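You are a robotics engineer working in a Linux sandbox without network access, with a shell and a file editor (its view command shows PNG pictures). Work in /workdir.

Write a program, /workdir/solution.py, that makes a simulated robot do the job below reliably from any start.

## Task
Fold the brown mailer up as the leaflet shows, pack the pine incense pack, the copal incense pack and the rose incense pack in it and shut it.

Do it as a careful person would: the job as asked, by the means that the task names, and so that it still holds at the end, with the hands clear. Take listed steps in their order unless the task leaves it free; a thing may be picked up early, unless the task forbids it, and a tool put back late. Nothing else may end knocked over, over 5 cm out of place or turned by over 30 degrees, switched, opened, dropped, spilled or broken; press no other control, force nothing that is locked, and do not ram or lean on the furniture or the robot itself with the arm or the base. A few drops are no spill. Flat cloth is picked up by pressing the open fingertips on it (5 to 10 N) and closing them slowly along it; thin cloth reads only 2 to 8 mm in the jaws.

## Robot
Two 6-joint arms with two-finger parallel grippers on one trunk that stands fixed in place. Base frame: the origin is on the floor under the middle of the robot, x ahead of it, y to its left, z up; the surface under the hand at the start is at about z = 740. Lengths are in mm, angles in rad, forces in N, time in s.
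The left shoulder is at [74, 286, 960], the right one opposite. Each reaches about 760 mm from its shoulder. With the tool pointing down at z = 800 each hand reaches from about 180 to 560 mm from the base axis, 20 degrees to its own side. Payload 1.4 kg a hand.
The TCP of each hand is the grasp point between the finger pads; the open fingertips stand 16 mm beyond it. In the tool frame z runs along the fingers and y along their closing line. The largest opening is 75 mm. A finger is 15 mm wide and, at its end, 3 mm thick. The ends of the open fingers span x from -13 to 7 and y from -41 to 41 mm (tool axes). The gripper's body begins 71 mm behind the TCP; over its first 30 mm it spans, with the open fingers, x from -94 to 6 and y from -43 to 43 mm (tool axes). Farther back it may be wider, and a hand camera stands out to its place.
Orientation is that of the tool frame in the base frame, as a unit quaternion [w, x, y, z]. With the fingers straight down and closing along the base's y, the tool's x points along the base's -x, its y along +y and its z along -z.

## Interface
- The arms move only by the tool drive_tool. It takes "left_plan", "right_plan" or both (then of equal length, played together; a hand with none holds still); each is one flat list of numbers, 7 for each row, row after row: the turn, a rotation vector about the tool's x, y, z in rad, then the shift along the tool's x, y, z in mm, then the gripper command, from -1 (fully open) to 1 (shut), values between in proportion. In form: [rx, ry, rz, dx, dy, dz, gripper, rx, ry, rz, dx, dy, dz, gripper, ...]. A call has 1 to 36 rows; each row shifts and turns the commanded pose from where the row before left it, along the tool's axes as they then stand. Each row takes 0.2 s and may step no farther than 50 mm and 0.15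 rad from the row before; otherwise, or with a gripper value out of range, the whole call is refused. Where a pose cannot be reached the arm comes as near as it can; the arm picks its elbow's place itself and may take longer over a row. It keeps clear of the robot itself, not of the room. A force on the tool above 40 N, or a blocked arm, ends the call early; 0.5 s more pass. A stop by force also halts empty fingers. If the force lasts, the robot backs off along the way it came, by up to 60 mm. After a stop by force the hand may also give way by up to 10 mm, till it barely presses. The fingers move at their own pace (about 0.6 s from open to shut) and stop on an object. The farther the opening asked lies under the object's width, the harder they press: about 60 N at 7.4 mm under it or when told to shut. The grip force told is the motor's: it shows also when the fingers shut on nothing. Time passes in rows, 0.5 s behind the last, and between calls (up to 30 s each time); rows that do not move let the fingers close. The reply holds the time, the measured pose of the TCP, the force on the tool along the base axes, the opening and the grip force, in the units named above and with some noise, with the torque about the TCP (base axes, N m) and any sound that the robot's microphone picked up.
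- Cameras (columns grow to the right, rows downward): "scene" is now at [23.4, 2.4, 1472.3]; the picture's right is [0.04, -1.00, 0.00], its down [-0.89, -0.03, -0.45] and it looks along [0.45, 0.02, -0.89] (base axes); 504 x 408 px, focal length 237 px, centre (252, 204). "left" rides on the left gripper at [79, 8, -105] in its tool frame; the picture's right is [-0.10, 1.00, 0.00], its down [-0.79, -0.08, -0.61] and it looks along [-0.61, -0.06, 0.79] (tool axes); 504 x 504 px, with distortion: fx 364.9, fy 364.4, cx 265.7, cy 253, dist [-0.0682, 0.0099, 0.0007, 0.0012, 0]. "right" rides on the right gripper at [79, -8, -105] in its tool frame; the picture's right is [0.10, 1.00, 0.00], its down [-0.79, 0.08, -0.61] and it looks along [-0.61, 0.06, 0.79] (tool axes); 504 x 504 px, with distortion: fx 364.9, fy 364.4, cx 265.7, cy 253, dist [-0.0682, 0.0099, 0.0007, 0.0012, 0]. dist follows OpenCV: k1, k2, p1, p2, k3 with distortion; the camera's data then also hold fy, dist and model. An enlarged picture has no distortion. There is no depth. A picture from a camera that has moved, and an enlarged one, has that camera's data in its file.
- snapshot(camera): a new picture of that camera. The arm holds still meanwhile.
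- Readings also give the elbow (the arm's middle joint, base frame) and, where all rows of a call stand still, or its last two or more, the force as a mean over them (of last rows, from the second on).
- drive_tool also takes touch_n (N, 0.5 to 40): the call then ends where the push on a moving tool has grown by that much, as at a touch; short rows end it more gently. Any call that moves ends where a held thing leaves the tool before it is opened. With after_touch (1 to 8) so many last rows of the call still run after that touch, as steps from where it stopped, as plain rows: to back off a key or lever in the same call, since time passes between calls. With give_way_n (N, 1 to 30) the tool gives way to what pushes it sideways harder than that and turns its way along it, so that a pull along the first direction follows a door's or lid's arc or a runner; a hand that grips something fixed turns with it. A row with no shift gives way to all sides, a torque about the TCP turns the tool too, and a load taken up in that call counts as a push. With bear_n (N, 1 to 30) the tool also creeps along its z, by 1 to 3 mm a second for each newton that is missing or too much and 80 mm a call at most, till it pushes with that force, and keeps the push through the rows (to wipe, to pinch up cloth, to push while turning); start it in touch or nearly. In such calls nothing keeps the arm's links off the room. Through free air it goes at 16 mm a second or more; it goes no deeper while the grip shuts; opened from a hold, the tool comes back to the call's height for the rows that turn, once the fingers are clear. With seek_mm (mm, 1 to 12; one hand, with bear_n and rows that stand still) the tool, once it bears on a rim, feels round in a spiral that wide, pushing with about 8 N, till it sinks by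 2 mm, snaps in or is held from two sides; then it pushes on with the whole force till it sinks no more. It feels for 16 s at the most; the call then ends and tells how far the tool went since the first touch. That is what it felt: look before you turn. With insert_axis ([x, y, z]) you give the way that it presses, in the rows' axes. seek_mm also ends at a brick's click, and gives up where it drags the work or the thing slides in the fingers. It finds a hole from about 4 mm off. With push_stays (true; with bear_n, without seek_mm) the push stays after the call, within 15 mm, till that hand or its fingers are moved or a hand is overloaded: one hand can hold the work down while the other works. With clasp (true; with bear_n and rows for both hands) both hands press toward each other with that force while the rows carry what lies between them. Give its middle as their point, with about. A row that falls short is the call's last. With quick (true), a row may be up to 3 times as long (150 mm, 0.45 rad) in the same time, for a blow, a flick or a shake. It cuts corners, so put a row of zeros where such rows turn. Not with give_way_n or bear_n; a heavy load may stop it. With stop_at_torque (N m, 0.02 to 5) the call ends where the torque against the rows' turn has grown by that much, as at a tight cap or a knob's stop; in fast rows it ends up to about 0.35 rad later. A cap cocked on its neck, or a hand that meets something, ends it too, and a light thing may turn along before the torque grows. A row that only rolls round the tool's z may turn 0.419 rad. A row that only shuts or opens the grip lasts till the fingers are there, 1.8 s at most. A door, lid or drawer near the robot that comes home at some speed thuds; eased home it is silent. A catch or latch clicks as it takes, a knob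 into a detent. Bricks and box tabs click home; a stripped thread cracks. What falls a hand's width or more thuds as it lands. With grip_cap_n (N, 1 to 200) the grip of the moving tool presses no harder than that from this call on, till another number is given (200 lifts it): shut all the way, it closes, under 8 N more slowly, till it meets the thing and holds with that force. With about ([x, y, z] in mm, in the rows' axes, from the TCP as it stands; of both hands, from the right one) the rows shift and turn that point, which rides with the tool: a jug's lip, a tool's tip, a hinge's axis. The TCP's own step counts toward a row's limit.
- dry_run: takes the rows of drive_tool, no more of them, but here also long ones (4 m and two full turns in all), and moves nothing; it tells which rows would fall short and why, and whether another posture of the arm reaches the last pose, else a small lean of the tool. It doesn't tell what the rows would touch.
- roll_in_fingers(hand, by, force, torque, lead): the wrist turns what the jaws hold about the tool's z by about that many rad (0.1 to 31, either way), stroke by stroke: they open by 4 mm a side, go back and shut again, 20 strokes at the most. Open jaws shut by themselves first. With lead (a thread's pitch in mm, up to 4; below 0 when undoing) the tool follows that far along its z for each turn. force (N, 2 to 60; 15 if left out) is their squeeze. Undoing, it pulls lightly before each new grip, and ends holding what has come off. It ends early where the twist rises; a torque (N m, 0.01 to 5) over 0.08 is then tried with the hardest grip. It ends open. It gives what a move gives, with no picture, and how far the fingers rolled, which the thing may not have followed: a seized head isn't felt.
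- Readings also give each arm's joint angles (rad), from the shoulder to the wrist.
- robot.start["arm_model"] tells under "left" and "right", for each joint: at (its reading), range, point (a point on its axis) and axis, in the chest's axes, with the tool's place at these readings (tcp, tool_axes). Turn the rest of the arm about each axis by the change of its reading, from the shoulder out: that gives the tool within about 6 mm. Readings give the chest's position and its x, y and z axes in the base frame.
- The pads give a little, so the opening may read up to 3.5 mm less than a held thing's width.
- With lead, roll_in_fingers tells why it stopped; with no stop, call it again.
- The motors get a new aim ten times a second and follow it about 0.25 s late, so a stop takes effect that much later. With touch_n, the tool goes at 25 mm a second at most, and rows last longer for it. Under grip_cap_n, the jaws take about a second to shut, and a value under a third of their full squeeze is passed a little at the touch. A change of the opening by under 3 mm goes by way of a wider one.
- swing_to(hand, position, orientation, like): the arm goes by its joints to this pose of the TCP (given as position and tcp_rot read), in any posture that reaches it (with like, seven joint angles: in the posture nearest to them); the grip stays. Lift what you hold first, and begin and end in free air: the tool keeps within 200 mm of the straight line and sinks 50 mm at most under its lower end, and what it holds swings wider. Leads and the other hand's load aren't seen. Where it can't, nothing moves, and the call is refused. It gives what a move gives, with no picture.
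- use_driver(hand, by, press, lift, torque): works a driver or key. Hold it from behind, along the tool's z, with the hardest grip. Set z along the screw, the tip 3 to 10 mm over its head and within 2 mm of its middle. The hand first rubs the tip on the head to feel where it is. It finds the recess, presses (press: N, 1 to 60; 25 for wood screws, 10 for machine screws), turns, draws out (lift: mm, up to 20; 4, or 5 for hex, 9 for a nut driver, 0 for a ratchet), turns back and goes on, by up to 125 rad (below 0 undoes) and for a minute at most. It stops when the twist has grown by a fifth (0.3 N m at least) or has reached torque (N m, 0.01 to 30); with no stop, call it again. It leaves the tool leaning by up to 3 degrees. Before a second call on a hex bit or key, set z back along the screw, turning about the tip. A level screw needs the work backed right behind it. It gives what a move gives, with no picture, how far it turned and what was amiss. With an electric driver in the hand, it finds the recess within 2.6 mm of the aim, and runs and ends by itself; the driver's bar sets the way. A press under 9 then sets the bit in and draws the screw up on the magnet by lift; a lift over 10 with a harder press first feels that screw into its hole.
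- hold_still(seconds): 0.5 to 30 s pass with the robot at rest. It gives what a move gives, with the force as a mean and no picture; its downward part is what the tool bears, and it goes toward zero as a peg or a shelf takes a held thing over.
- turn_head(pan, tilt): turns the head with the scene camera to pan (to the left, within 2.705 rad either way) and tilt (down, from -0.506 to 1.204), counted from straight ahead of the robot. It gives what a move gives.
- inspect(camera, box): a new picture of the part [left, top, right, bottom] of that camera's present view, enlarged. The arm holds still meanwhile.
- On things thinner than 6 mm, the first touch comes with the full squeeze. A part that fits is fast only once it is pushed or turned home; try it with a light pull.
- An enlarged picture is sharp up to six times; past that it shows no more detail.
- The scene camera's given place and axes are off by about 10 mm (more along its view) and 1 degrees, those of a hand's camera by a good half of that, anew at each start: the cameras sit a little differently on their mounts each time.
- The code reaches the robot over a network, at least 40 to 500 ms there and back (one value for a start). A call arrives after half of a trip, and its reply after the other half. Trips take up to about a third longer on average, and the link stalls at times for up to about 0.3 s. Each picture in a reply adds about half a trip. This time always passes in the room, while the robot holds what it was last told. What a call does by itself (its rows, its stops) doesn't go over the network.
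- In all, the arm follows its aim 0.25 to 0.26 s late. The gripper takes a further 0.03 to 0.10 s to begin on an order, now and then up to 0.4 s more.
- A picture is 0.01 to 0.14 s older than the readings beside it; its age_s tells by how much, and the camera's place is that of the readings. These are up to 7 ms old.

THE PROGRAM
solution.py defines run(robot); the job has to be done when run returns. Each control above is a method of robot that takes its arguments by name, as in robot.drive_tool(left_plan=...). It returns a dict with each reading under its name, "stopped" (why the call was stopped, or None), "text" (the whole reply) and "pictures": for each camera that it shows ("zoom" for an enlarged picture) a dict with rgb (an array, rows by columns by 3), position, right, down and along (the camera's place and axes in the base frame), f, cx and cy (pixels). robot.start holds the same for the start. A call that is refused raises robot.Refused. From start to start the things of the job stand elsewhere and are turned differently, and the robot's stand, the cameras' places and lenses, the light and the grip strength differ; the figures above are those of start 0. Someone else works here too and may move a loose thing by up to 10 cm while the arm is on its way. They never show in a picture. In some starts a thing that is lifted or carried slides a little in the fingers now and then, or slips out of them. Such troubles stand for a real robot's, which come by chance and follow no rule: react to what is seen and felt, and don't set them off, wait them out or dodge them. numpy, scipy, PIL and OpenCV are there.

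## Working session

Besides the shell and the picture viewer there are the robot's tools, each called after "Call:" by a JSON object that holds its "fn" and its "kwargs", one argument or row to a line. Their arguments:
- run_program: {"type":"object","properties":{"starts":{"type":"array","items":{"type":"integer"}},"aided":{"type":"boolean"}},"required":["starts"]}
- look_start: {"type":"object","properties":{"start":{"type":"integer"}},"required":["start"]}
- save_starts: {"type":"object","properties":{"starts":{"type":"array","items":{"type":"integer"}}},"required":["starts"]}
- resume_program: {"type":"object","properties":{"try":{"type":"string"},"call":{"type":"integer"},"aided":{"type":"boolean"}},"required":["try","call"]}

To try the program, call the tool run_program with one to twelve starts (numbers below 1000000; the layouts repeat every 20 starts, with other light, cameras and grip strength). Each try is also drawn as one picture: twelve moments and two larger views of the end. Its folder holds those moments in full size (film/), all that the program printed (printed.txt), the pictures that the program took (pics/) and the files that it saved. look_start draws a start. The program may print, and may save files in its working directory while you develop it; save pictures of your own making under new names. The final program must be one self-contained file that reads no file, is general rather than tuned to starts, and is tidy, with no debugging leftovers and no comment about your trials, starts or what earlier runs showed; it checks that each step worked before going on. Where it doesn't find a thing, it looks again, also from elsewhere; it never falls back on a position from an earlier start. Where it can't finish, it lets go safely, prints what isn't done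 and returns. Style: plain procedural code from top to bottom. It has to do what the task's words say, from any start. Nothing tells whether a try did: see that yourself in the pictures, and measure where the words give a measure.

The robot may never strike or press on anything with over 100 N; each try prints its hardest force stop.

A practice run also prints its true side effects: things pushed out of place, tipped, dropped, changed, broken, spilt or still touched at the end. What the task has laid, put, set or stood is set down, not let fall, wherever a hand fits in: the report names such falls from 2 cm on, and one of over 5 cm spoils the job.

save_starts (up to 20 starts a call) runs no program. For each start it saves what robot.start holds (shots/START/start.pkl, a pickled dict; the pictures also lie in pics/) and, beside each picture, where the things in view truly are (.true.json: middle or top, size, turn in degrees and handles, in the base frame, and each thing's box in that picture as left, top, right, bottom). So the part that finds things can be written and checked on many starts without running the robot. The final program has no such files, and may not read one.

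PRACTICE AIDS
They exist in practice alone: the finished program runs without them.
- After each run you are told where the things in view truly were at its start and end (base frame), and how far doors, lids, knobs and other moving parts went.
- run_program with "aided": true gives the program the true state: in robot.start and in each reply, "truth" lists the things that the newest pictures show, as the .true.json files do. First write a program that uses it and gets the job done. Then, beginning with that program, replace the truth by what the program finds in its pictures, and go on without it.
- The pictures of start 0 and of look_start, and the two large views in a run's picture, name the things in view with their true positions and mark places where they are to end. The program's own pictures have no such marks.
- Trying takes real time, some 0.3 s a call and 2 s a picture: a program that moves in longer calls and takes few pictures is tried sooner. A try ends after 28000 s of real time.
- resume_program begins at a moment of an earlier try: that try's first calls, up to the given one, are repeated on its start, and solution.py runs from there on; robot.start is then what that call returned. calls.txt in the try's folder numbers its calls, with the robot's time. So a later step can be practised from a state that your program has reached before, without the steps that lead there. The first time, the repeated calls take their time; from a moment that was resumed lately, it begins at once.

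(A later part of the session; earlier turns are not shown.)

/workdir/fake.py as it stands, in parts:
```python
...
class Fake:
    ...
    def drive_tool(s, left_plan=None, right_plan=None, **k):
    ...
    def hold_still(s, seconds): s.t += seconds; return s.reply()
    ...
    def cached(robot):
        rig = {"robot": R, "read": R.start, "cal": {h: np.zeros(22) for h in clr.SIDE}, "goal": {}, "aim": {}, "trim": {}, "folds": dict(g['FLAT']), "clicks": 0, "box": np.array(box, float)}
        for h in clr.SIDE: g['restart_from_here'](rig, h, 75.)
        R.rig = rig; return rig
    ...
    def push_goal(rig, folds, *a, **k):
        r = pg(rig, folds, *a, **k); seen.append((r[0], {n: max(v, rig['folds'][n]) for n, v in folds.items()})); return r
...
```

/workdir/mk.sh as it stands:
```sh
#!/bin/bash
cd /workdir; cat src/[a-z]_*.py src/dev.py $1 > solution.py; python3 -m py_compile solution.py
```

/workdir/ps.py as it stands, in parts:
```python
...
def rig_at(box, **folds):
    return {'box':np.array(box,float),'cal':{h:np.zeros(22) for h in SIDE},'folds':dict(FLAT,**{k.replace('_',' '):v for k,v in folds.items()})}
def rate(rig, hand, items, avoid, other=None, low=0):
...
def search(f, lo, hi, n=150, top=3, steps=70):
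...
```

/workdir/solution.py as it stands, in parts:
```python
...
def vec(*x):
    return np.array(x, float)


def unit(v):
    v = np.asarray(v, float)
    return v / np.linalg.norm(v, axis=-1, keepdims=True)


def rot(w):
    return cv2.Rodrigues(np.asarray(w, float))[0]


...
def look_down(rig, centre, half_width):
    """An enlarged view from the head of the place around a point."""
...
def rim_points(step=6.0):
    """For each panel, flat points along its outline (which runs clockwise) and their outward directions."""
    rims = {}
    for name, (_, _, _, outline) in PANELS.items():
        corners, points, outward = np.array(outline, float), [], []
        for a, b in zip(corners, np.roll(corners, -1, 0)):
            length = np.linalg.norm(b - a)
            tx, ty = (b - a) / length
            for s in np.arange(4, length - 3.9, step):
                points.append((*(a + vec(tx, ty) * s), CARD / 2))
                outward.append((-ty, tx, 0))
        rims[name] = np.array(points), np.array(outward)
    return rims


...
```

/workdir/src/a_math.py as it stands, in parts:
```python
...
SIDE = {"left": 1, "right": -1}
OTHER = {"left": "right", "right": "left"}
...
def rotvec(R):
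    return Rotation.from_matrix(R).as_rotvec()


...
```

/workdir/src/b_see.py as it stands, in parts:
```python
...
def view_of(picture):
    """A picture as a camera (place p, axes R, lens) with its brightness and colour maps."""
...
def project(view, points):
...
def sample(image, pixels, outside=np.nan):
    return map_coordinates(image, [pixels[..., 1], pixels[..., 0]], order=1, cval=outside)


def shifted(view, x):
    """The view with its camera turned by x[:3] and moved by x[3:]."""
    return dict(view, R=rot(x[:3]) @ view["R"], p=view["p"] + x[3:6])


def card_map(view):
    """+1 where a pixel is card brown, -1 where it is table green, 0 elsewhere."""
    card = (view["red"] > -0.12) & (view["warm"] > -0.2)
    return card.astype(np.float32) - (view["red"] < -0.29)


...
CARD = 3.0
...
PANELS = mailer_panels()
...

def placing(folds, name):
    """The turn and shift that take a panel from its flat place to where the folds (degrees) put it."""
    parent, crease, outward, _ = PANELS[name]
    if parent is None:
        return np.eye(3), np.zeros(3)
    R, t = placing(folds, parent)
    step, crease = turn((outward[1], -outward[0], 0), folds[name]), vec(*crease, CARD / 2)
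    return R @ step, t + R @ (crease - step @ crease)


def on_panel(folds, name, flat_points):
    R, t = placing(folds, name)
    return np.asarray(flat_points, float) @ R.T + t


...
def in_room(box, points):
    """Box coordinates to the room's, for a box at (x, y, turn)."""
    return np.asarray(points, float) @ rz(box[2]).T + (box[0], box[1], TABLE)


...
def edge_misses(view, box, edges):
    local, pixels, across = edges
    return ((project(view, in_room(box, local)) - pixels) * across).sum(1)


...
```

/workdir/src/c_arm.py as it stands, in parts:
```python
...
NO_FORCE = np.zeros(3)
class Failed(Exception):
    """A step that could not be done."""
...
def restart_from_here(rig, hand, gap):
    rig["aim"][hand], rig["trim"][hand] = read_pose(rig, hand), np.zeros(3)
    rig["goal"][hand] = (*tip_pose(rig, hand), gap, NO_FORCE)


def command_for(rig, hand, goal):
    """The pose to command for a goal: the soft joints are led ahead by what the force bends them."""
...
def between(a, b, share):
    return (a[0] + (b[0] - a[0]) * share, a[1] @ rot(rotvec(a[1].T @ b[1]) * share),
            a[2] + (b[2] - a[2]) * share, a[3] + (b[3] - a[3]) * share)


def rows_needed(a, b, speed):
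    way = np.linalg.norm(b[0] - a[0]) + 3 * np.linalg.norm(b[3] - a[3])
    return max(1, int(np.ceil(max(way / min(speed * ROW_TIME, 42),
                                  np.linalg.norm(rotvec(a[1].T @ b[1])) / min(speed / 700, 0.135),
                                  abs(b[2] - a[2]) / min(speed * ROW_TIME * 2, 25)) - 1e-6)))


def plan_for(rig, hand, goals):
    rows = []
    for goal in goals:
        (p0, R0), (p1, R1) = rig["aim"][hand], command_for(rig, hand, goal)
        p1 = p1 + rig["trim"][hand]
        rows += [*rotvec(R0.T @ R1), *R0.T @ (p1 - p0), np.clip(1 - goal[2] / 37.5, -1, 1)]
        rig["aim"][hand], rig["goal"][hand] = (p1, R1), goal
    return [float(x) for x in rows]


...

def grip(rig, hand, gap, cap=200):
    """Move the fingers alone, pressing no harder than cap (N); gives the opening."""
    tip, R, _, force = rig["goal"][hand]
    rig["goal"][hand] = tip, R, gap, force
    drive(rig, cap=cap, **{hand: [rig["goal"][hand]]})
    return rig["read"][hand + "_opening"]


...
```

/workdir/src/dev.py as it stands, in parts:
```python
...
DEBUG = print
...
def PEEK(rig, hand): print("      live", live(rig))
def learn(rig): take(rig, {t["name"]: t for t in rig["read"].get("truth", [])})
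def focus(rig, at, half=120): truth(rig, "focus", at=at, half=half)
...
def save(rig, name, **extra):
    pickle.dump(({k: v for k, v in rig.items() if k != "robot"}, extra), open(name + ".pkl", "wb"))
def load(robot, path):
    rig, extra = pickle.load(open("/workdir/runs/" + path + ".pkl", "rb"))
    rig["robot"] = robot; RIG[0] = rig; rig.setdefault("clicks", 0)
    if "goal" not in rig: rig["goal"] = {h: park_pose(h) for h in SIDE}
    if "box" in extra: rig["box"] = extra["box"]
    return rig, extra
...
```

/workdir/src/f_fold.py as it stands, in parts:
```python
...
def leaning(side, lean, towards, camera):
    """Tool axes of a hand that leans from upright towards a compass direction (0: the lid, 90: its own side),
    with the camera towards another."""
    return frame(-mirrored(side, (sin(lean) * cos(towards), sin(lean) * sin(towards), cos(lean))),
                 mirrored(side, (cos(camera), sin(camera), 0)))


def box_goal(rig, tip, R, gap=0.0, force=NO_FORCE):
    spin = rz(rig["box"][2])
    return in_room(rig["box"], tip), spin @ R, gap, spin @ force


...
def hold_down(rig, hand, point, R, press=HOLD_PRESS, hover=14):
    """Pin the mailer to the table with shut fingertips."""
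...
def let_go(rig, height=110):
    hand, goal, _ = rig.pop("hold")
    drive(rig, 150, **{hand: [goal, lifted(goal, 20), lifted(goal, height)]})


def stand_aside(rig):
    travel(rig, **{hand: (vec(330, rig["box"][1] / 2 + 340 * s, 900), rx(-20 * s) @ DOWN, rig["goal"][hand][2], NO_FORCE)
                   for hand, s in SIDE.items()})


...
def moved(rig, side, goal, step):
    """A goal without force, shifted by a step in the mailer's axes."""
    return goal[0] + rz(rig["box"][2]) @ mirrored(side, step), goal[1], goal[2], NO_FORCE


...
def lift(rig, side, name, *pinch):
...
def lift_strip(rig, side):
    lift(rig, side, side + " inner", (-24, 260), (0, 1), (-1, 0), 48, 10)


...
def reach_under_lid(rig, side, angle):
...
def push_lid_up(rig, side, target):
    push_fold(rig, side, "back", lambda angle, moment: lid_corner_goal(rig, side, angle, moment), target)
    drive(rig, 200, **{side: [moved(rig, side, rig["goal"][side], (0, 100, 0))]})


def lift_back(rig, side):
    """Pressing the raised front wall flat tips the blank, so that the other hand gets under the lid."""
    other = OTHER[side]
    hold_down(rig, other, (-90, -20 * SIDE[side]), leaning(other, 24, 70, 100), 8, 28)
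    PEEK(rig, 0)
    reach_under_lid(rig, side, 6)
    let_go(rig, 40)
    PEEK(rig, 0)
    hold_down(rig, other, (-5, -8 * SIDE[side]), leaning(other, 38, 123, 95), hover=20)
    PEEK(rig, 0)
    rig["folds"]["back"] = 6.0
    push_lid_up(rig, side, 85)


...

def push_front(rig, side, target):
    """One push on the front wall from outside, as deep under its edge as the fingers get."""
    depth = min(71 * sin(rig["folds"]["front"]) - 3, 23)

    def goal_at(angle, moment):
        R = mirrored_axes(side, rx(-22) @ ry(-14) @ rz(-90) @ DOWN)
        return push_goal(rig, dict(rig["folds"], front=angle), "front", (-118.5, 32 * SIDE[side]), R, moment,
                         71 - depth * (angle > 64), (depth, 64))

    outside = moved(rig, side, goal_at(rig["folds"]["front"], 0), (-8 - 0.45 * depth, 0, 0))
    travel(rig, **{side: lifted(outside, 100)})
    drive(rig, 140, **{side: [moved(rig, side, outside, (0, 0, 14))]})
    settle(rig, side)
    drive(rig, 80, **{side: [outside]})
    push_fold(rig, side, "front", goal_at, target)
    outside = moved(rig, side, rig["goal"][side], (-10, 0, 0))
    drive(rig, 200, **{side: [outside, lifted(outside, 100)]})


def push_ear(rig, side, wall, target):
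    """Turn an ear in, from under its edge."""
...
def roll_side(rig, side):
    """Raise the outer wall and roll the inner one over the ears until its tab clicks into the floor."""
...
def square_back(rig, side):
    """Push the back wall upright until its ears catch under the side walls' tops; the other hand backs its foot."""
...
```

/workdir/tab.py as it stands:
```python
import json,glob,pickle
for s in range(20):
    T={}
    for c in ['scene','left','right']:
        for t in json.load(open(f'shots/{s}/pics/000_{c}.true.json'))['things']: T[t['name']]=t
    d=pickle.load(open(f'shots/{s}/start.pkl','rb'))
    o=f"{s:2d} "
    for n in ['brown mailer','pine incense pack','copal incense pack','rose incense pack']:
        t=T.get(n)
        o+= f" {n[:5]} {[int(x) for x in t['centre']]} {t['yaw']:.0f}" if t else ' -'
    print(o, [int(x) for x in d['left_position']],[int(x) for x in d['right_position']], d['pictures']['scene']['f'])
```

```bash
cd /workdir; ls runs/046_start3/pics runs/044_start3/pics runs/045_start3/pics | tr '\n' ' '; cat runs/046_start3/pics/$(ls runs/046_start3/pics | grep json | tail -1) | head -c 600; cat mont.py
```

```text
runs/044_start3/pics: 128_zoom.json 128_zoom.png 131_zoom.json 131_zoom.png 165_zoom.json 165_zoom.png 168_zoom.json 168_zoom.png 178_zoom.json 178_zoom.png  runs/045_start3/pics: 169_zoom.json 169_zoom.png 172_zoom.json 172_zoom.png 183_zoom.json 183_zoom.png 197_zoom.json 197_zoom.png 198_zoom.json 198_zoom.png 225_zoom.json 225_zoom.png  runs/046_start3/pics: 000_left.json 000_left.png 000_right.json 000_right.png 000_scene.json 000_scene.png 016_zoom.json 016_zoom.png 031_zoom.json 031_zoom.png 047_zoom.json 047_zoom.png 048_zoom.json 048_zoom.png 049_zoom.json 049_zoom.png 073_zoom.json 073_zoom.png 074_zoom.json 074_zoom.png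 075_zoom.json 075_zoom.png 089_zoom.json 089_zoom.png {"position": [28.5, 0.2, 1476.8], "right": [0.003, -1.0, 0.0], "down": [-0.864, -0.0026, -0.5034], "along": [0.5034, 0.0015, -0.864], "f": 993.1, "cx": 262.2, "cy": 158.1, "age_s": 0.043}import sys,glob
from PIL import Image, ImageDraw
def mont(files,out,cols=3,scale=1.0,label=True):
    ims=[Image.open(x).convert('RGB') for x in files]
    w=int(max(m.width for m in ims)*scale);h=int(max(m.height for m in ims)*scale)
    rows=(len(ims)+cols-1)//cols
    W=Image.new('RGB',(w*cols,h*rows))
    for i,m in enumerate(ims):
        m=m.resize((int(m.width*scale),int(m.height*scale)),Image.LANCZOS)
        if label:
            d=ImageDraw.Draw(m); t=files[i].split('/')[-1][:-4]; d.rectangle([0,0,6*len(t)+4,12],fill=(0,0,0)); d.text((2,0),t,fill=(255,255,0))
        W.paste(m,((i%cols)*w,(i//cols)*h))
    W.save(out)
if __name__=='__main__':
    cols=int(sys.argv[1]);sc=float(sys.argv[2])
    mont(sys.argv[3:],'/workdir/pics/a.png',cols,sc)
```

```bash
cd /workdir; python3 mont.py 2 1.2 runs/046_start3/pics/073_zoom.png runs/044_start3/pics/128_zoom.png runs/044_start3/pics/178_zoom.png runs/045_start3/pics/225_zoom.png; grep -n "|" runs/044_start3/printed.txt | cut -c1-200 | grep -v "live\|press\|miss" | head; grep -n "|" runs/045_start3/printed.txt | cut -c1-200 | grep -v "live\|press\|miss"| head
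```

```text
1:focus | Ri=21.9 | 361 -12 741 yaw -92 tilt 0
14:held | B=46.0 F=54.3 Rbe=89.8 Rfe=89.9 Ri=100.1 Ro=90.3 Rt=80.3 | 361 -12 741 yaw -92 tilt 0
15:side | B=42.9 F=54.3 Rbe=88.4 Rfe=88.5 Ri=86.3 Rw=-19.1 Ro=88.7 Rt=93.1 | 361 -12 741 yaw -92 tilt 0
20:pushed | B=43.9 F=76.2 Rfe=89.2 Ri=93.3 Ro=89.4 Rt=86.1 | 370 -15 741 yaw -88 tilt 0
1:focus | Rfe=88.5 Ri=86.4 Ro=88.7 Rt=93.0 | 352 -66 768 yaw -83 tilt 34
8:focus | Li=21.4 Rfe=88.5 Ro=88.7 Rt=93.0 | 344 -61 742 yaw -82 tilt 0
17:abort 310s | B=43.5 F=54.4 Lbe=89.7 Lfe=89.5 Li=127.0 Lo=90.2 Lt=48.6 Rfe=88.5 Ri=86.6 Ro=88.7 Rt=92.9 | 344 -59 741 yaw -82 tilt 0
```

View /workdir/pics/a.png

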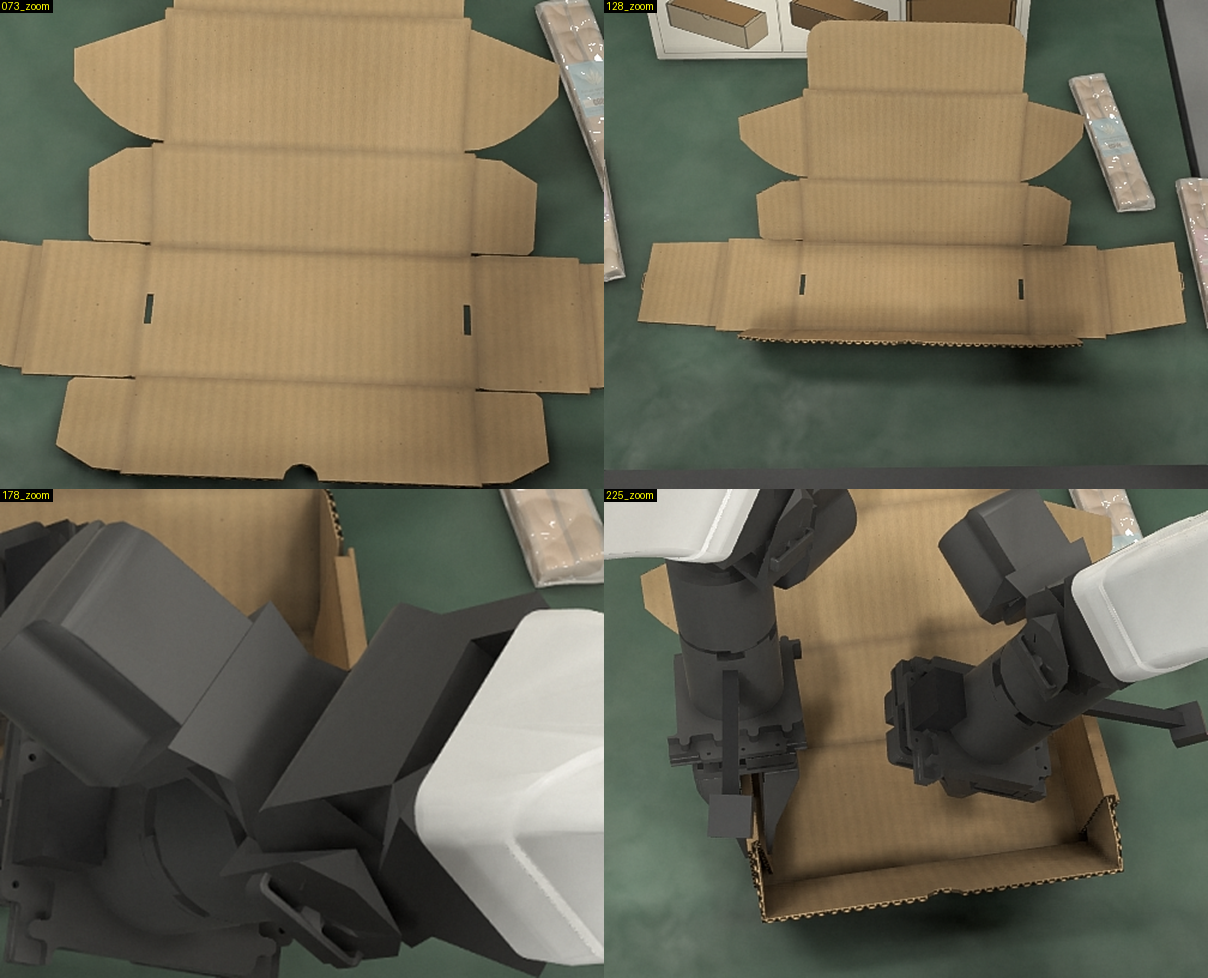

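```bash
cd /workdir; cat > src/e_track.py <<'E'


# ---------------------------------------------------------------- following the mailer as it is folded

def rim_points(step=6.0):
    """For each panel, flat points along its outline (which runs clockwise) and their outward directions."""
    rims = {}
    for name, (_, _, _, outline) in PANELS.items():
        corners, points, outward = np.array(outline, float), [], []
        for a, b in zip(corners, np.roll(corners, -1, 0)):
            length = np.linalg.norm(b - a)
            tx, ty = (b - a) / length
            for s in np.arange(4, length - 3.9, step):
                points.append((*(a + vec(tx, ty) * s), CARD / 2))
                outward.append((-ty, tx, 0))
        rims[name] = np.array(points), np.array(outward)
    return rims


RIMS = rim_points()


def shadow_of(view, box, folds):
    """The pixels that the mailer covers."""
    mask = np.zeros(view["light"].shape, np.uint8)
    for name, (R, t) in placings(folds).items():
        outline = np.array(PANELS[name][3])
        for z in (0, CARD):
            corners = project(view, in_room(box, np.c_[outline, np.full(len(outline), z)] @ R.T + t))
            cv2.fillPoly(mask, [np.round(16 * corners).astype(np.int32)], 1, shift=4)
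    return mask


def skyline_edges(view, box, folds, reach):
    """Where the mailer's outline meets the table in a picture: for each panel its flat points, their pixels and normals."""
    mask, kinds, edges = shadow_of(view, box, folds).astype(np.float32), card_map(view), {}
    steps = np.arange(-reach - 5, reach + 5.1, 0.5)
    for name, (R, t) in placings(folds).items():
        flat, outward = RIMS[name]

        def pixels(points):
            return project(view, in_room(box, points @ R.T + t))

        at = pixels(flat)
        along = unit(pixels(flat + np.cross((0, 0, 1), outward)) - at + 1e-9)
        across = pixels(flat + outward) - at
        across = unit(across - along * (across * along).sum(1, keepdims=True) + 1e-9)
        flat = flat + np.sign(((pixels(flat + (0, 0, 1)) - at) * across).sum(1))[:, None] * (0, 0, CARD / 2)
        at = pixels(flat)
        line = at[:, None] + across[:, None] * steps[None, :, None]
        red, kind = sample(view["red"], line), sample(kinds, line, 0)
        fits = np.where((kind[:, 3:-17] > 0.5) & (kind[:, 20:] < -0.5), np.nan_to_num(red[:, 8:-12] - red[:, 12:-8]), 0)
        found = (fits.max(1) > 0.08) & (sum(sample(mask, at + k * across, 1) for k in (3, 6, 9)) < 0.3)
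        edges[name] = flat[found], (at + across * steps[10:-10][fits.argmax(1), None])[found], across[found]
    return edges


def skyline_misses(view, box, folds, edges):
    return np.concatenate([edge_misses(view, box, (edges[name][0] @ R.T + t, *edges[name][1:]))
                           for name, (R, t) in placings(folds).items()])


def fit_mailer(view, box, folds, unsure):
    """The mailer's place and the folds that best explain a picture, and the share of the picture's card that they miss."""
    kinds = np.where(card_map(view) > 0, 1, np.where(view["light"] > 4.2, -1, card_map(view)))
    names = list(unsure) + [name for name in folds if name not in unsure and name != "floor"]
    start = np.r_[box, [folds[name] for name in names]]

    def state(x):
        return x[:3], dict(folds, **dict(zip(names, x[3:])))

    def overlap(x):
        return kinds[shadow_of(view, *state(x)) > 0].sum() - 1.5 * abs(x - start).sum()

    x, steps = start, np.eye(len(start))
    for scale in (1, 0.5, 0.25, 0.25):
        for k in range(3 + len(unsure)):
            tries = np.arange(-3, 4) * (8, 8, 3)[k] if k < 3 else np.arange(-5, 6) * 12
            x = max((x + steps[k] * scale * move for move in tries), key=overlap)
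    spread = np.r_[100, 100, 100, [15] * len(unsure), [2] * (len(names) - len(unsure))]
    for reach in (10, 6, 3):
        edges, before = skyline_edges(view, *state(x), reach), np.where(spread > 2, x, start)
        x = least_squares(lambda x: np.r_[skyline_misses(view, *state(x), edges), (x - before) / spread],
                          x, loss="soft_l1", f_scale=reach / 6, max_nfev=6).x
    inside = cv2.erode(shadow_of(view, *state(x)), np.ones((5, 5), np.uint8)) > 0
    return *state(x), (kinds[inside] < 0).mean()


def locate(rig, *unsure):
    """Measure the place of the partly folded mailer anew, and the folds named."""
    view = look_down(rig, in_room(rig["box"], (30, 0, 40)), 310)
    box, folds, missed = fit_mailer(view, rig["box"], rig["folds"], unsure)
    DEBUG("   locate", box - rig["box"], {name: round(folds[name], 1) for name in unsure}, "missed %.3f" % missed); KEEP(rig, view, unsure)
    rig["box"] = box
    rig["folds"].update({name: folds[name] for name in unsure})
E
python3 - <<'E'
import re
s=open('/workdir/src/b_see.py').read()
old=s[s.index('def placing(folds, name):'):s.index('def on_panel(')]
new='''def placings(folds):
    """For each panel, the turn and shift that take it from its flat place to where the folds (degrees) put it."""
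    placed = {"floor": (np.eye(3), np.zeros(3))}
    for name, (parent, crease, outward, _) in PANELS.items():
        if parent:
            R, t = placed[parent]
            step, crease = rot(np.radians(folds[name]) * vec(outward[1], -outward[0], 0)), vec(*crease, CARD / 2)
            placed[name] = R @ step, t + R @ (crease - step @ crease)
    return placed


def placing(folds, name):
    return placings(folds)[name]


'''
s=s.replace(old,new); open('/workdir/src/b_see.py','w').write(s)
s=open('/workdir/src/dev.py').read()
s+='''
KEPT = []
def KEEP(rig, view, unsure):
    KEPT.append((rig["read"]["time"], {k: view[k] for k in ("p", "R", "f", "c", "dist", "rgb")}, rig["box"].copy(), dict(rig["folds"]), unsure, rig["read"].get("truth"))); pickle.dump(KEPT, open("kept.pkl", "wb"))
'''
open('/workdir/src/dev.py','w').write(s)
E
./mk.sh e.py
cat > vt.py <<'E'
import runpy,pickle,json,time,numpy as np,cv2
from PIL import Image
globals().update(runpy.run_path('solution.py'))
def pic(path,scene):
    j=json.load(open(path+'.json')); j['rgb']=np.array(Image.open(path+'.png').convert('RGB')); return shifted(view_of(j),scene)
def draw(view,box,folds):
    im=cv2.resize(view['rgb'],None,fx=2,fy=2)
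    for n,(R,t) in placings(folds).items():
        o=np.array(PANELS[n][3]); c=project(view,in_room(box,np.c_[o,np.full(len(o),1.5)]@R.T+t))*2+.5
        cv2.polylines(im,[np.round(c).astype(np.int32)],True,(255,0,0),1)
    return im
if __name__=='__main__':
    rig=pickle.load(open('runs/046_start3/B1.pkl','rb'))[0]
    for p,guess,uns in (('046_start3/pics/074_zoom',dict(back=44,front=14),('back','front','lid')),('046_start3/pics/074_zoom',dict(back=0,front=44),('back','front','lid')),
                    ('044_start3/pics/128_zoom',dict(back=44,front=40,**{'left inner':0}),('back','front','lid','left inner','right inner')),
                    ('046_start3/pics/048_zoom',dict(back=0,front=0),('back','front','left inner','right inner'))):
        v=pic('runs/'+p,rig['scene']); t=time.time()
        box,f,m=fit_mailer(v,rig['box']+(5,5,1),dict(rig['folds'],**guess),uns)
        print(p,box,{k:round(x,1) for k,x in f.items() if abs(x)>1},round(m,3),'%.1fs'%(time.time()-t))
E
python3 vt.py
```

```text
(no output)
```

```bash
cd /workdir; sed -i "s/^globals().update(runpy.run_path('solution.py'))/globals().update({k:v for k,v in runpy.run_path('solution.py').items() if not k.startswith('__')})/" vt.py; python3 vt.py
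```

```text
046_start3/pics/074_zoom [363.2 -11.   -2.1] {'front': np.float64(11.7), 'back': np.float64(42.5), 'left front ear': np.float64(2.8), 'left back ear': np.float64(1.4), 'left wing': np.float64(-1.1), 'left outer': np.float64(2.6), 'left top': np.float64(-2.2), 'left inner': np.float64(16.9), 'right front ear': np.float64(1.3), 'right outer': np.float64(3.3), 'right top': np.float64(-2.1), 'right inner': np.float64(14.9)} 0.001 0.9s
046_start3/pics/074_zoom [363.1 -11.   -2.1] {'front': np.float64(11.8), 'back': np.float64(42.7), 'lid': np.float64(-1.5), 'left front ear': np.float64(2.9), 'left back ear': np.float64(1.3), 'left wing': np.float64(-1.5), 'left outer': np.float64(2.6), 'left top': np.float64(-2.1), 'left inner': np.float64(17.0), 'right front ear': np.float64(1.8), 'right outer': np.float64(3.3), 'right top': np.float64(-2.0), 'right inner': np.float64(15.0)} 0.001 0.8s
044_start3/pics/128_zoom [369.1 -10.7  -1.2] {'front': np.float64(61.1), 'back': np.float64(58.2), 'lid': np.float64(-1.4), 'tuck': np.float64(4.2), 'left front ear': np.float64(2.0), 'left wing': np.float64(2.5), 'left outer': np.float64(1.7), 'left top': np.float64(-1.2), 'left inner': np.float64(1.1), 'right front ear': np.float64(1.3), 'right wing': np.float64(-17.0), 'right outer': np.float64(3.6), 'right top': np.float64(-1.2), 'right inner': np.float64(18.3)} 0.001 1.1s
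046_start3/pics/048_zoom [363.2  -8.7  -2.3] {'front': np.float64(17.6), 'back': np.float64(4.0), 'lid': np.float64(-1.9), 'tuck': np.float64(-3.6), 'left front ear': np.float64(4.4), 'left back ear': np.float64(4.4), 'left wing': np.float64(-1.2), 'left outer': np.float64(6.0), 'left top': np.float64(-1.5), 'left inner': np.float64(13.5), 'right front ear': np.float64(3.2), 'right back ear': np.float64(3.7), 'right wing': np.float64(-1.1), 'right outer': np.float64(6.8), 'right top': np.float64(-1.5), 'right inner': np.float64(9.4)} 0.001 1.1s
```

```bash
cd /workdir; python3 tab.py; python3 mont.py 4 0.8 $(for i in 0 1 2 5 8 9 10 11 12 13 14 15 16 17 18 19; do cp shots/$i/pics/000_scene.png pics/s$i.png; python3 -c "
from PIL import Image
im=Image.open('pics/s$i.png').crop((90,90,430,320)).resize((510,345),Image.LANCZOS); im.save('pics/s$i.png')"; echo pics/s$i.png; done)
```

```text
 0  brown [307, -18, 741] -89 pine  [286, 317, 748] -98 copal [499, -243, 748] -89 rose  [408, -350, 748] 74 [266, 61, 997] [360, -271, 951] 237.4
 1  brown [293, 69, 741] -98 pine  [364, 391, 748] -75 copal [475, -159, 748] -84 rose  [424, -254, 748] 80 [307, 133, 951] [323, -83, 951] 261.8
 2  brown [278, -76, 741] -118 pine  [237, 232, 748] -112 copal [495, -312, 748] 92 rose  [464, -369, 748] -91 [270, 46, 993] [345, -295, 951] 208.5
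 3  brown [362, -10, 741] -93 pine  [450, 313, 748] -72 copal [530, -226, 748] -79 rose  [392, -311, 748] -89 [346, 493, 949] [375, -245, 951] 194.7
 4  brown [353, -4, 741] -89 pine  [460, 311, 748] -107 copal [556, -210, 748] -102 rose  [509, -299, 748] 102 [255, 94, 1019] [309, -546, 951] 218.0
 5  brown [337, 71, 741] -64 pine  [410, 349, 748] -62 copal [548, -174, 748] -74 rose  [443, -265, 748] -85 [339, 200, 951] [314, -108, 951] 232.9
 6  brown [357, 61, 741] -95 pine  [392, 395, 748] -60 copal [500, -152, 748] -90 rose  [519, -214, 748] -89 [343, 198, 951] [346, -501, 951] 243.5
 7  brown [365, 4, 741] -93 pine  [396, 336, 748] -79 copal [611, -210, 748] -64 rose  [531, -310, 748] 91 [253, 99, 1014] [251, -476, 1012] 210.4
 8  brown [307, 23, 741] -80 pine  [469, 274, 748] -106 copal [509, -173, 748] -78 rose  [535, -290, 748] 65 [301, 146, 1006] [306, -131, 951] 243.0
 9  brown [303, -95, 741] -90 pine  [250, 259, 748] -83 copal [486, -298, 748] -96 rose  [450, -368, 748] -91 [271, 32, 951] [316, -236, 951] 253.9
10  brown [315, -61, 741] -88 pine  [275, 279, 748] -88 copal [514, -308, 748] -92 rose  [418, -365, 748] -91 [269, 48, 981] [320, -276, 1015] 195.7
11  brown [309, 12, 741] -75 pine  [444, 289, 748] -70 copal [556, -207, 748] -87 rose  [500, -268, 748] -91 [248, 112, 1022] [252, -475, 975] 193.0
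12  brown [238, -99, 741] -86 pine  [351, 266, 748] -86 copal [463, -284, 748] -71 rose  [450, -368, 748] -91 [272, 25, 952] [316, -317, 1021] 230.0
13  brown [332, -113, 741] -110 pine  [321, 211, 748] -79 copal [483, -364, 748] -94 rose  [507, -431, 748] 93 [271, -6, 978] [378, -320, 951] 254.2
14  brown [305, 37, 741] -86 pine  [347, 356, 748] -111 copal [481, -186, 748] -91 rose  [399, -271, 748] -93 [299, 143, 998] [309, -121, 951] 204.7
15  brown [265, -24, 741] -95 pine  [282, 323, 748] -89 copal [509, -244, 748] -74 rose  [450, -318, 748] -91 [261, 75, 1017] [324, -223, 951] 227.5
16  brown [318, -62, 741] -79 pine  [409, 241, 748] -53 copal [547, -207, 748] -81 rose  [613, -298, 748] 102 [267, 52, 951] [230, -495, 1002] 205.0
17  brown [315, -191, 741] -76 pine  [414, 185, 748] -110 copal [526, -356, 748] -90 rose  [563, -463, 748] 71 [272, 9, 952] [289, -358, 1023] 226.9
18  brown [314, 29, 741] -79 pine  [361, 328, 748] -89 copal [570, -182, 748] -103 rose  [576, -272, 748] 101 [256, 89, 1001] [260, -467, 1002] 236.3
19  brown [312, -91, 741] -89 pine  [390, 238, 748] -112 copal [543, -291, 748] -92 rose  [519, -360, 748] -81 [273, 22, 952] [293, -263, 1006] 219.6
```

View /workdir/pics/a.png

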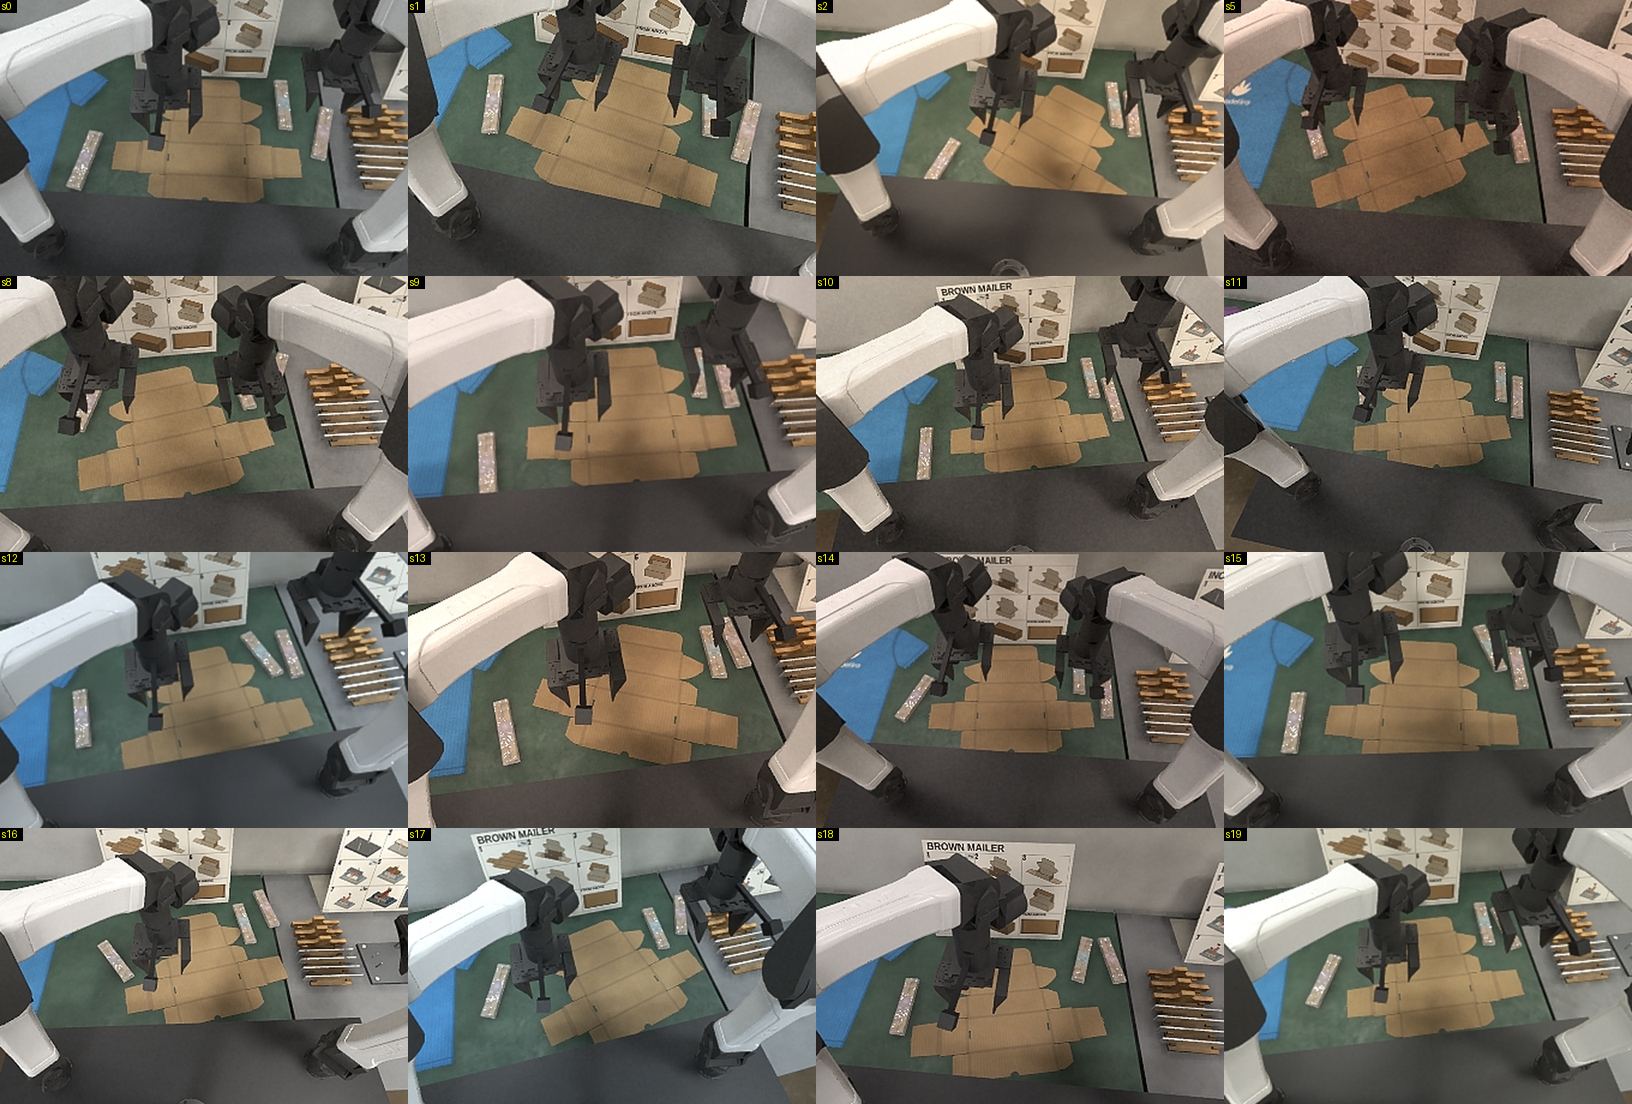

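```bash
cd /workdir; cat > t.py <<'E'
from ps import *
def lidgoal(rig,a,side="left"):
    folds=dict(rig["folds"],back=a,lid=7)
    return push_goal(rig, folds, "lid", (211, 84 * SIDE[side]), leaning(side, 76, 100, 190), 300, 160, clear=2),folds
def f(x):
    O={}
    for rig in rigs:
        goal=box_goal(rig,(x[3],-x[4],3),leaning("right",x[0],x[1],x[2]),0,vec(2,0,-PRESS))
        for a in angles:
            g2,folds=lidgoal(rig,a)
            o=rate(rig,"right",[(goal,folds)],["lid","back","right wing","right back ear","front","right inner"],other=g2)
            o['pack']+=10
            o['tuck']=rate(rig,"right",[(goal,dict(folds,tuck=-25))],["tuck"])['avoid']+15
            for k,v in o.items(): O[k]=min(O.get(k,99),v)
    return O
PRESS=20
for X,angles in ((320,(104,)),(345,(104,))):
    print(X,angles)
    rigs=[rig_at(b,front=12,right_inner=21,left_inner=21) for b in ((X,-40,0),(X,20,0))]
    search(f,[15,60,30,-25,-20],[60,180,250,10,60],n=120,top=3,steps=70)
E
time python3 t.py
```

```text
320 (104,)
17 [ 27. 162.  89.  -2.  23.] {'plate': 17, 'reach': 80, 'table': 23, 'avoid': 17, 'arms': 22, 'pack': 86, 'tuck': 19}
14 [ 31. 157.  91.   7.  -3.] {'plate': 15, 'reach': 82, 'table': 21, 'avoid': 14, 'arms': 20, 'pack': 77, 'tuck': 22}
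15 [ 32. 123.  84. -16.  -6.] {'plate': 15, 'reach': 63, 'table': 21, 'avoid': 19, 'arms': 51, 'pack': 58, 'tuck': 15}
345 (104,)
23 [ 27. 163.  89. -16.  34.] {'plate': 27, 'reach': 80, 'table': 23, 'avoid': 23, 'arms': 36, 'pack': 87, 'tuck': 30}
23 [ 25. 153.  87. -16.   1.] {'plate': 33, 'reach': 89, 'table': 23, 'avoid': 24, 'arms': 25, 'pack': 84, 'tuck': 25}
22 [ 31. 168.  80.   0.  27.] {'plate': 23, 'reach': 82, 'table': 22, 'avoid': 23, 'arms': 31, 'pack': 90, 'tuck': 34}
real	0m18.848s
user	0m18.958s
sys	0m0.048s
```

```bash
cd /workdir; python3 - <<'E'
s=open('src/c_arm.py').read()
old=s[s.index('def plan_for('):s.index('def grip(')]
new='''def aim_for(rig, hand, goal):
    p, R = command_for(rig, hand, goal)
    return p + rig["trim"][hand], R, goal[2], NO_FORCE


def plan_for(rig, hand, steps):
    rows = []
    for goal, (p, R, gap, _) in steps:
        p0, R0 = rig["aim"][hand]
        rows += [*rotvec(R0.T @ R), *R0.T @ (p - p0), np.clip(1 - gap / 37.5, -1, 1)]
        rig["aim"][hand], rig["goal"][hand] = (p, R), goal
    return [float(x) for x in rows]


def steps_for(rig, speed, paths):
    """Each hand's path cut into rows: the goal and the pose to command for it."""
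    steps = {hand: [(rig["goal"][hand], (*rig["aim"][hand], rig["goal"][hand][2], NO_FORCE))] for hand in paths}
    for k in range(max(len(path) for path in paths.values())):
        legs = {hand: (steps[hand][-1][0], path[min(k, len(path) - 1)]) for hand, path in paths.items()}
        count = max(rows_needed(a, b, speed) for a, b in legs.values())
        for i in range(count):
            goals = {hand: between(a, b, (i + 1) / count) for hand, (a, b) in legs.items()}
            aims = {hand: (steps[hand][-1][1], aim_for(rig, hand, goal)) for hand, goal in goals.items()}
            parts = int(max(max(np.linalg.norm(b[0] - a[0]) / 49, np.linalg.norm(rotvec(a[1].T @ b[1])) / 0.148)
                            for a, b in aims.values())) + 1
            for hand, (a, b) in aims.items():
                steps[hand] += [(goals[hand], between(a, b, (j + 1) / parts)) for j in range(parts)]
    return {hand: rows[1:] for hand, rows in steps.items()}


def drive(rig, speed=120.0, pause=0, cap=None, **paths):
    """Lead one or both hands through lists of goals, in step, at no more than speed (mm/s)."""
    steps = {hand: rows + rows[-1:] * pause for hand, rows in steps_for(rig, speed, paths).items()}
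    count = min(len(rows) for rows in steps.values())
    for first in range(0, count, 36):
        plans = {hand + "_plan": plan_for(rig, hand, rows[first:first + 36]) for hand, rows in steps.items()}
        rig["read"] = rig["robot"].drive_tool(**plans, **({"grip_cap_n": cap} if cap else {}))
        rig["clicks"] += "heard: click" in rig["read"]["text"]
        stop = rig["read"]["stopped"] or ""
        if stop or "out of reach" in rig["read"]["text"]:
            row = re.search(r"row (\\d+)", stop)
            done = min(first + int(row.group(1)) if row else count, count) - 1
            for hand in paths:
                restart_from_here(rig, hand, steps[hand][done][0][2])
            if "left the tool" not in stop:
                return False
            return drive(rig, speed, **{hand: [goal for goal, _ in rows[min(done + 1, count - 1):]] for hand, rows in steps.items()})
    return True


'''
open('src/c_arm.py','w').write(s.replace(old,new))
s=open('src/f_fold.py').read()
old=s[s.index('def lift_back('):s.index('def push_front(')]
new='''def lift_back(rig, side):
    """Pressing the raised front wall flat tips the blank, so that the other hand gets under the lid."""
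    other = OTHER[side]
    hold_down(rig, other, (-90, -20 * SIDE[side]), leaning(other, 24, 70, 100), 8, 28)
    reach_under_lid(rig, side, 6)
    let_go(rig, 40)
    hold_down(rig, other, (2, 0), leaning(other, 29, 157, 90), 21, 20)
    rig["folds"]["back"] = 6.0
    push_lid_up(rig, side, 102)


'''
s=s.replace(old,new)
s=s.replace('''    drive(rig, 200, **{side: [moved(rig, side, rig["goal"][side], (0, 100, 0))]})


def lift_back''','''    drive(rig, 200, **{side: [moved(rig, side, rig["goal"][side], (0, 110, 0))]})


def lift_back''')
open('src/f_fold.py','w').write(s)
s=open('src/e_track.py').read()
s=s.replace('''    for reach in (10, 6, 3):
        edges, before = skyline_edges(view, *state(x), reach), np.where(spread > 2, x, start)
        x = least_squares(lambda x: np.r_[skyline_misses(view, *state(x), edges), (x - before) / spread],
                          x, loss="soft_l1", f_scale=reach / 6, max_nfev=6).x
''','''    for reach in (10, 6, 3):
        edges, before = skyline_edges(view, *state(x), reach), np.where(spread > 2, x, start)
        x = least_squares(lambda x: np.r_[skyline_misses(view, *state(x[1:]), edges) + x[0], (x[1:] - before) / spread, 3 * x[0]],
                          np.r_[0, x], loss="soft_l1", f_scale=reach / 6, max_nfev=6).x[1:]
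''')
open('src/e_track.py','w').write(s)
E
cat > e.py <<'E'
def main(robot):
    rig = cached(robot)
    def check(tag, *unsure):
        stand_aside(rig); locate(rig, *unsure); print(tag, "%.0fs" % rig["read"]["time"], end=" "); rig["read"] = robot.hold_still(seconds=0.5); PEEK(rig, 0)
        save(rig, tag)
    def need(name, a):
        if rig["folds"][name] < a: raise Failed(name)
    stand_aside(rig)
    lift_strip(rig, "right"); check("R", "right inner"); lift_strip(rig, "left"); check("L", "left inner")
    lift(rig, "right", "front", (-118.5, 50), (-1, 0), (0, 1), 40, 14); check("liftF", "front")
    lift_back(rig, "left"); let_go(rig); check("B", "back", "lid", "tuck", "front"); need("back", 48)
    hold_down(rig, "right", (15, -20), leaning("right", 29, 98, 108)); focus(rig, (-10, 100, 20), 130)
    push_front(rig, "left", 90); learn(rig); push_front(rig, "left", 110); learn(rig); need("front", 40)
    push_ear(rig, "left", "back", 105); learn(rig); push_ear(rig, "left", "front", 105); learn(rig)
    roll_side(rig, "left"); let_go(rig); check("left", "front", "back", "lid")
    hold_down(rig, "left", (0, 25), leaning("left", 28, 95, 95)); focus(rig, (0, -100, 20), 130)
    push_ear(rig, "right", "back", 105); learn(rig); push_ear(rig, "right", "front", 105); learn(rig)
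    roll_side(rig, "right"); let_go(rig); check("tray", "front", "back", "lid"); focus(rig, (20, 0, 20), 150)
    square_back(rig, "left"); let_go(rig); check("square", "front", "back", "lid")
E
./mk.sh e.py; python3 vt.py | sed 's/np.float64//g'; python3 fake.py 363 -10 -2
```

```text
046_start3/pics/074_zoom [363.8 -11.2  -2. ] {'front': (12.4), 'back': (41.4), 'lid': (-3.6), 'left front ear': (1.4), 'left wing': (-1.1), 'left top': (-1.5), 'left inner': (18.4), 'right outer': (1.0), 'right top': (-1.5), 'right inner': (16.1)} 0.001 0.8s
046_start3/pics/074_zoom [363.8 -11.2  -2. ] {'front': (12.4), 'back': (41.5), 'lid': (-3.9), 'left front ear': (1.6), 'left wing': (-1.4), 'left top': (-1.6), 'left inner': (18.3), 'right top': (-1.6), 'right inner': (16.1)} 0.001 0.7s
044_start3/pics/128_zoom [369.9 -10.9  -1.2] {'front': (61.2), 'back': (60.3), 'lid': (-2.5), 'left front ear': (2.2), 'left top': (-1.2), 'left inner': (3.0), 'right front ear': (1.4), 'right wing': (-20.1), 'right top': (-1.2), 'right inner': (22.8)} 0.001 0.9s
046_start3/pics/048_zoom [366.1  -8.9  -2.3] {'front': (15.1), 'left front ear': (1.5), 'left outer': (1.2), 'left top': (-1.2), 'left inner': (17.5), 'right front ear': (1.8), 'right outer': (1.1), 'right top': (-1.3), 'right inner': (15.2)} 0.001 0.8s
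R 19s L 37s   ?? pinch_up:907 lift:960 main:1233 | rreach 5 J4 @7/8
liftF 58s   ?? push_fold:935 push_lid_up:995 lift_back:1007 | lpanel 3 finger45/left wing @0/21; rpanel -40 j5/tuck @20/21
B 93s   ?? push_front:1021 main:1236 | lplate 7 rail @2/3
  ?? push_front:1022 main:1236 | lplate 7 rail @0/1
  ?? push_front:1023 main:1236 | lplate 5 rail @0/1
  ?? push_ear:1043 main:1237 | lpanel 4 finger52/left wing @1/2
  ?? push_fold:935 push_ear:1044 main:1237 | lpanel 4 finger52/left wing @0/10
  ?? roll_side:1073 main:1238 | lpanel 0 finger45/left outer @28/29
  ?? roll_side:1080 main:1238 | lpanel -9 j5/tuck @6/7
  ?? roll_side:1082 main:1238 | lpanel -9 j5/tuck @0/4
  ?? roll_side:1082 main:1238 | lpanel -9 j5/tuck @0/3
  ?? roll_side:1082 main:1238 | lpanel -9 j5/tuck @0/3
  ?? roll_side:1087 main:1238 | lpanel -9 j5/tuck @0/11
left 171s   ?? push_ear:1043 main:1240 | rpanel 4 finger52/right wing @1/2
  ?? push_fold:935 push_ear:1044 main:1240 | rpanel 4 finger52/right wing @0/10
  ?? roll_side:1073 main:1241 | rpanel 0 finger45/right outer @28/29
  ?? roll_side:1080 main:1241 | rpanel -9 j5/tuck @6/7
  ?? roll_side:1082 main:1241 | rpanel -9 j5/tuck @0/4
  ?? roll_side:1082 main:1241 | rpanel -9 j5/tuck @0/3
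  ?? roll_side:1082 main:1241 | rpanel -9 j5/tuck @0/3
  ?? roll_side:1087 main:1241 | rpanel -8 j5/tuck @0/11
tray 226s   ?? square_back:1102 main:1242 | lpanel -1 finger66/left wing @4/5
  ?? square_back:1103 main:1242 | lpanel -2 rail/left wing @3/5
  ?? square_back:1107 main:1242 | lpanel -1 finger45/left wing @1/3
  ?? square_back:1109 main:1242 | lreach 5 J4 @2/3
  ?? let_go:880 main:1242 | lreach 5 J4 @0/7
square 256s fake ok, 257 s, 145 calls
```

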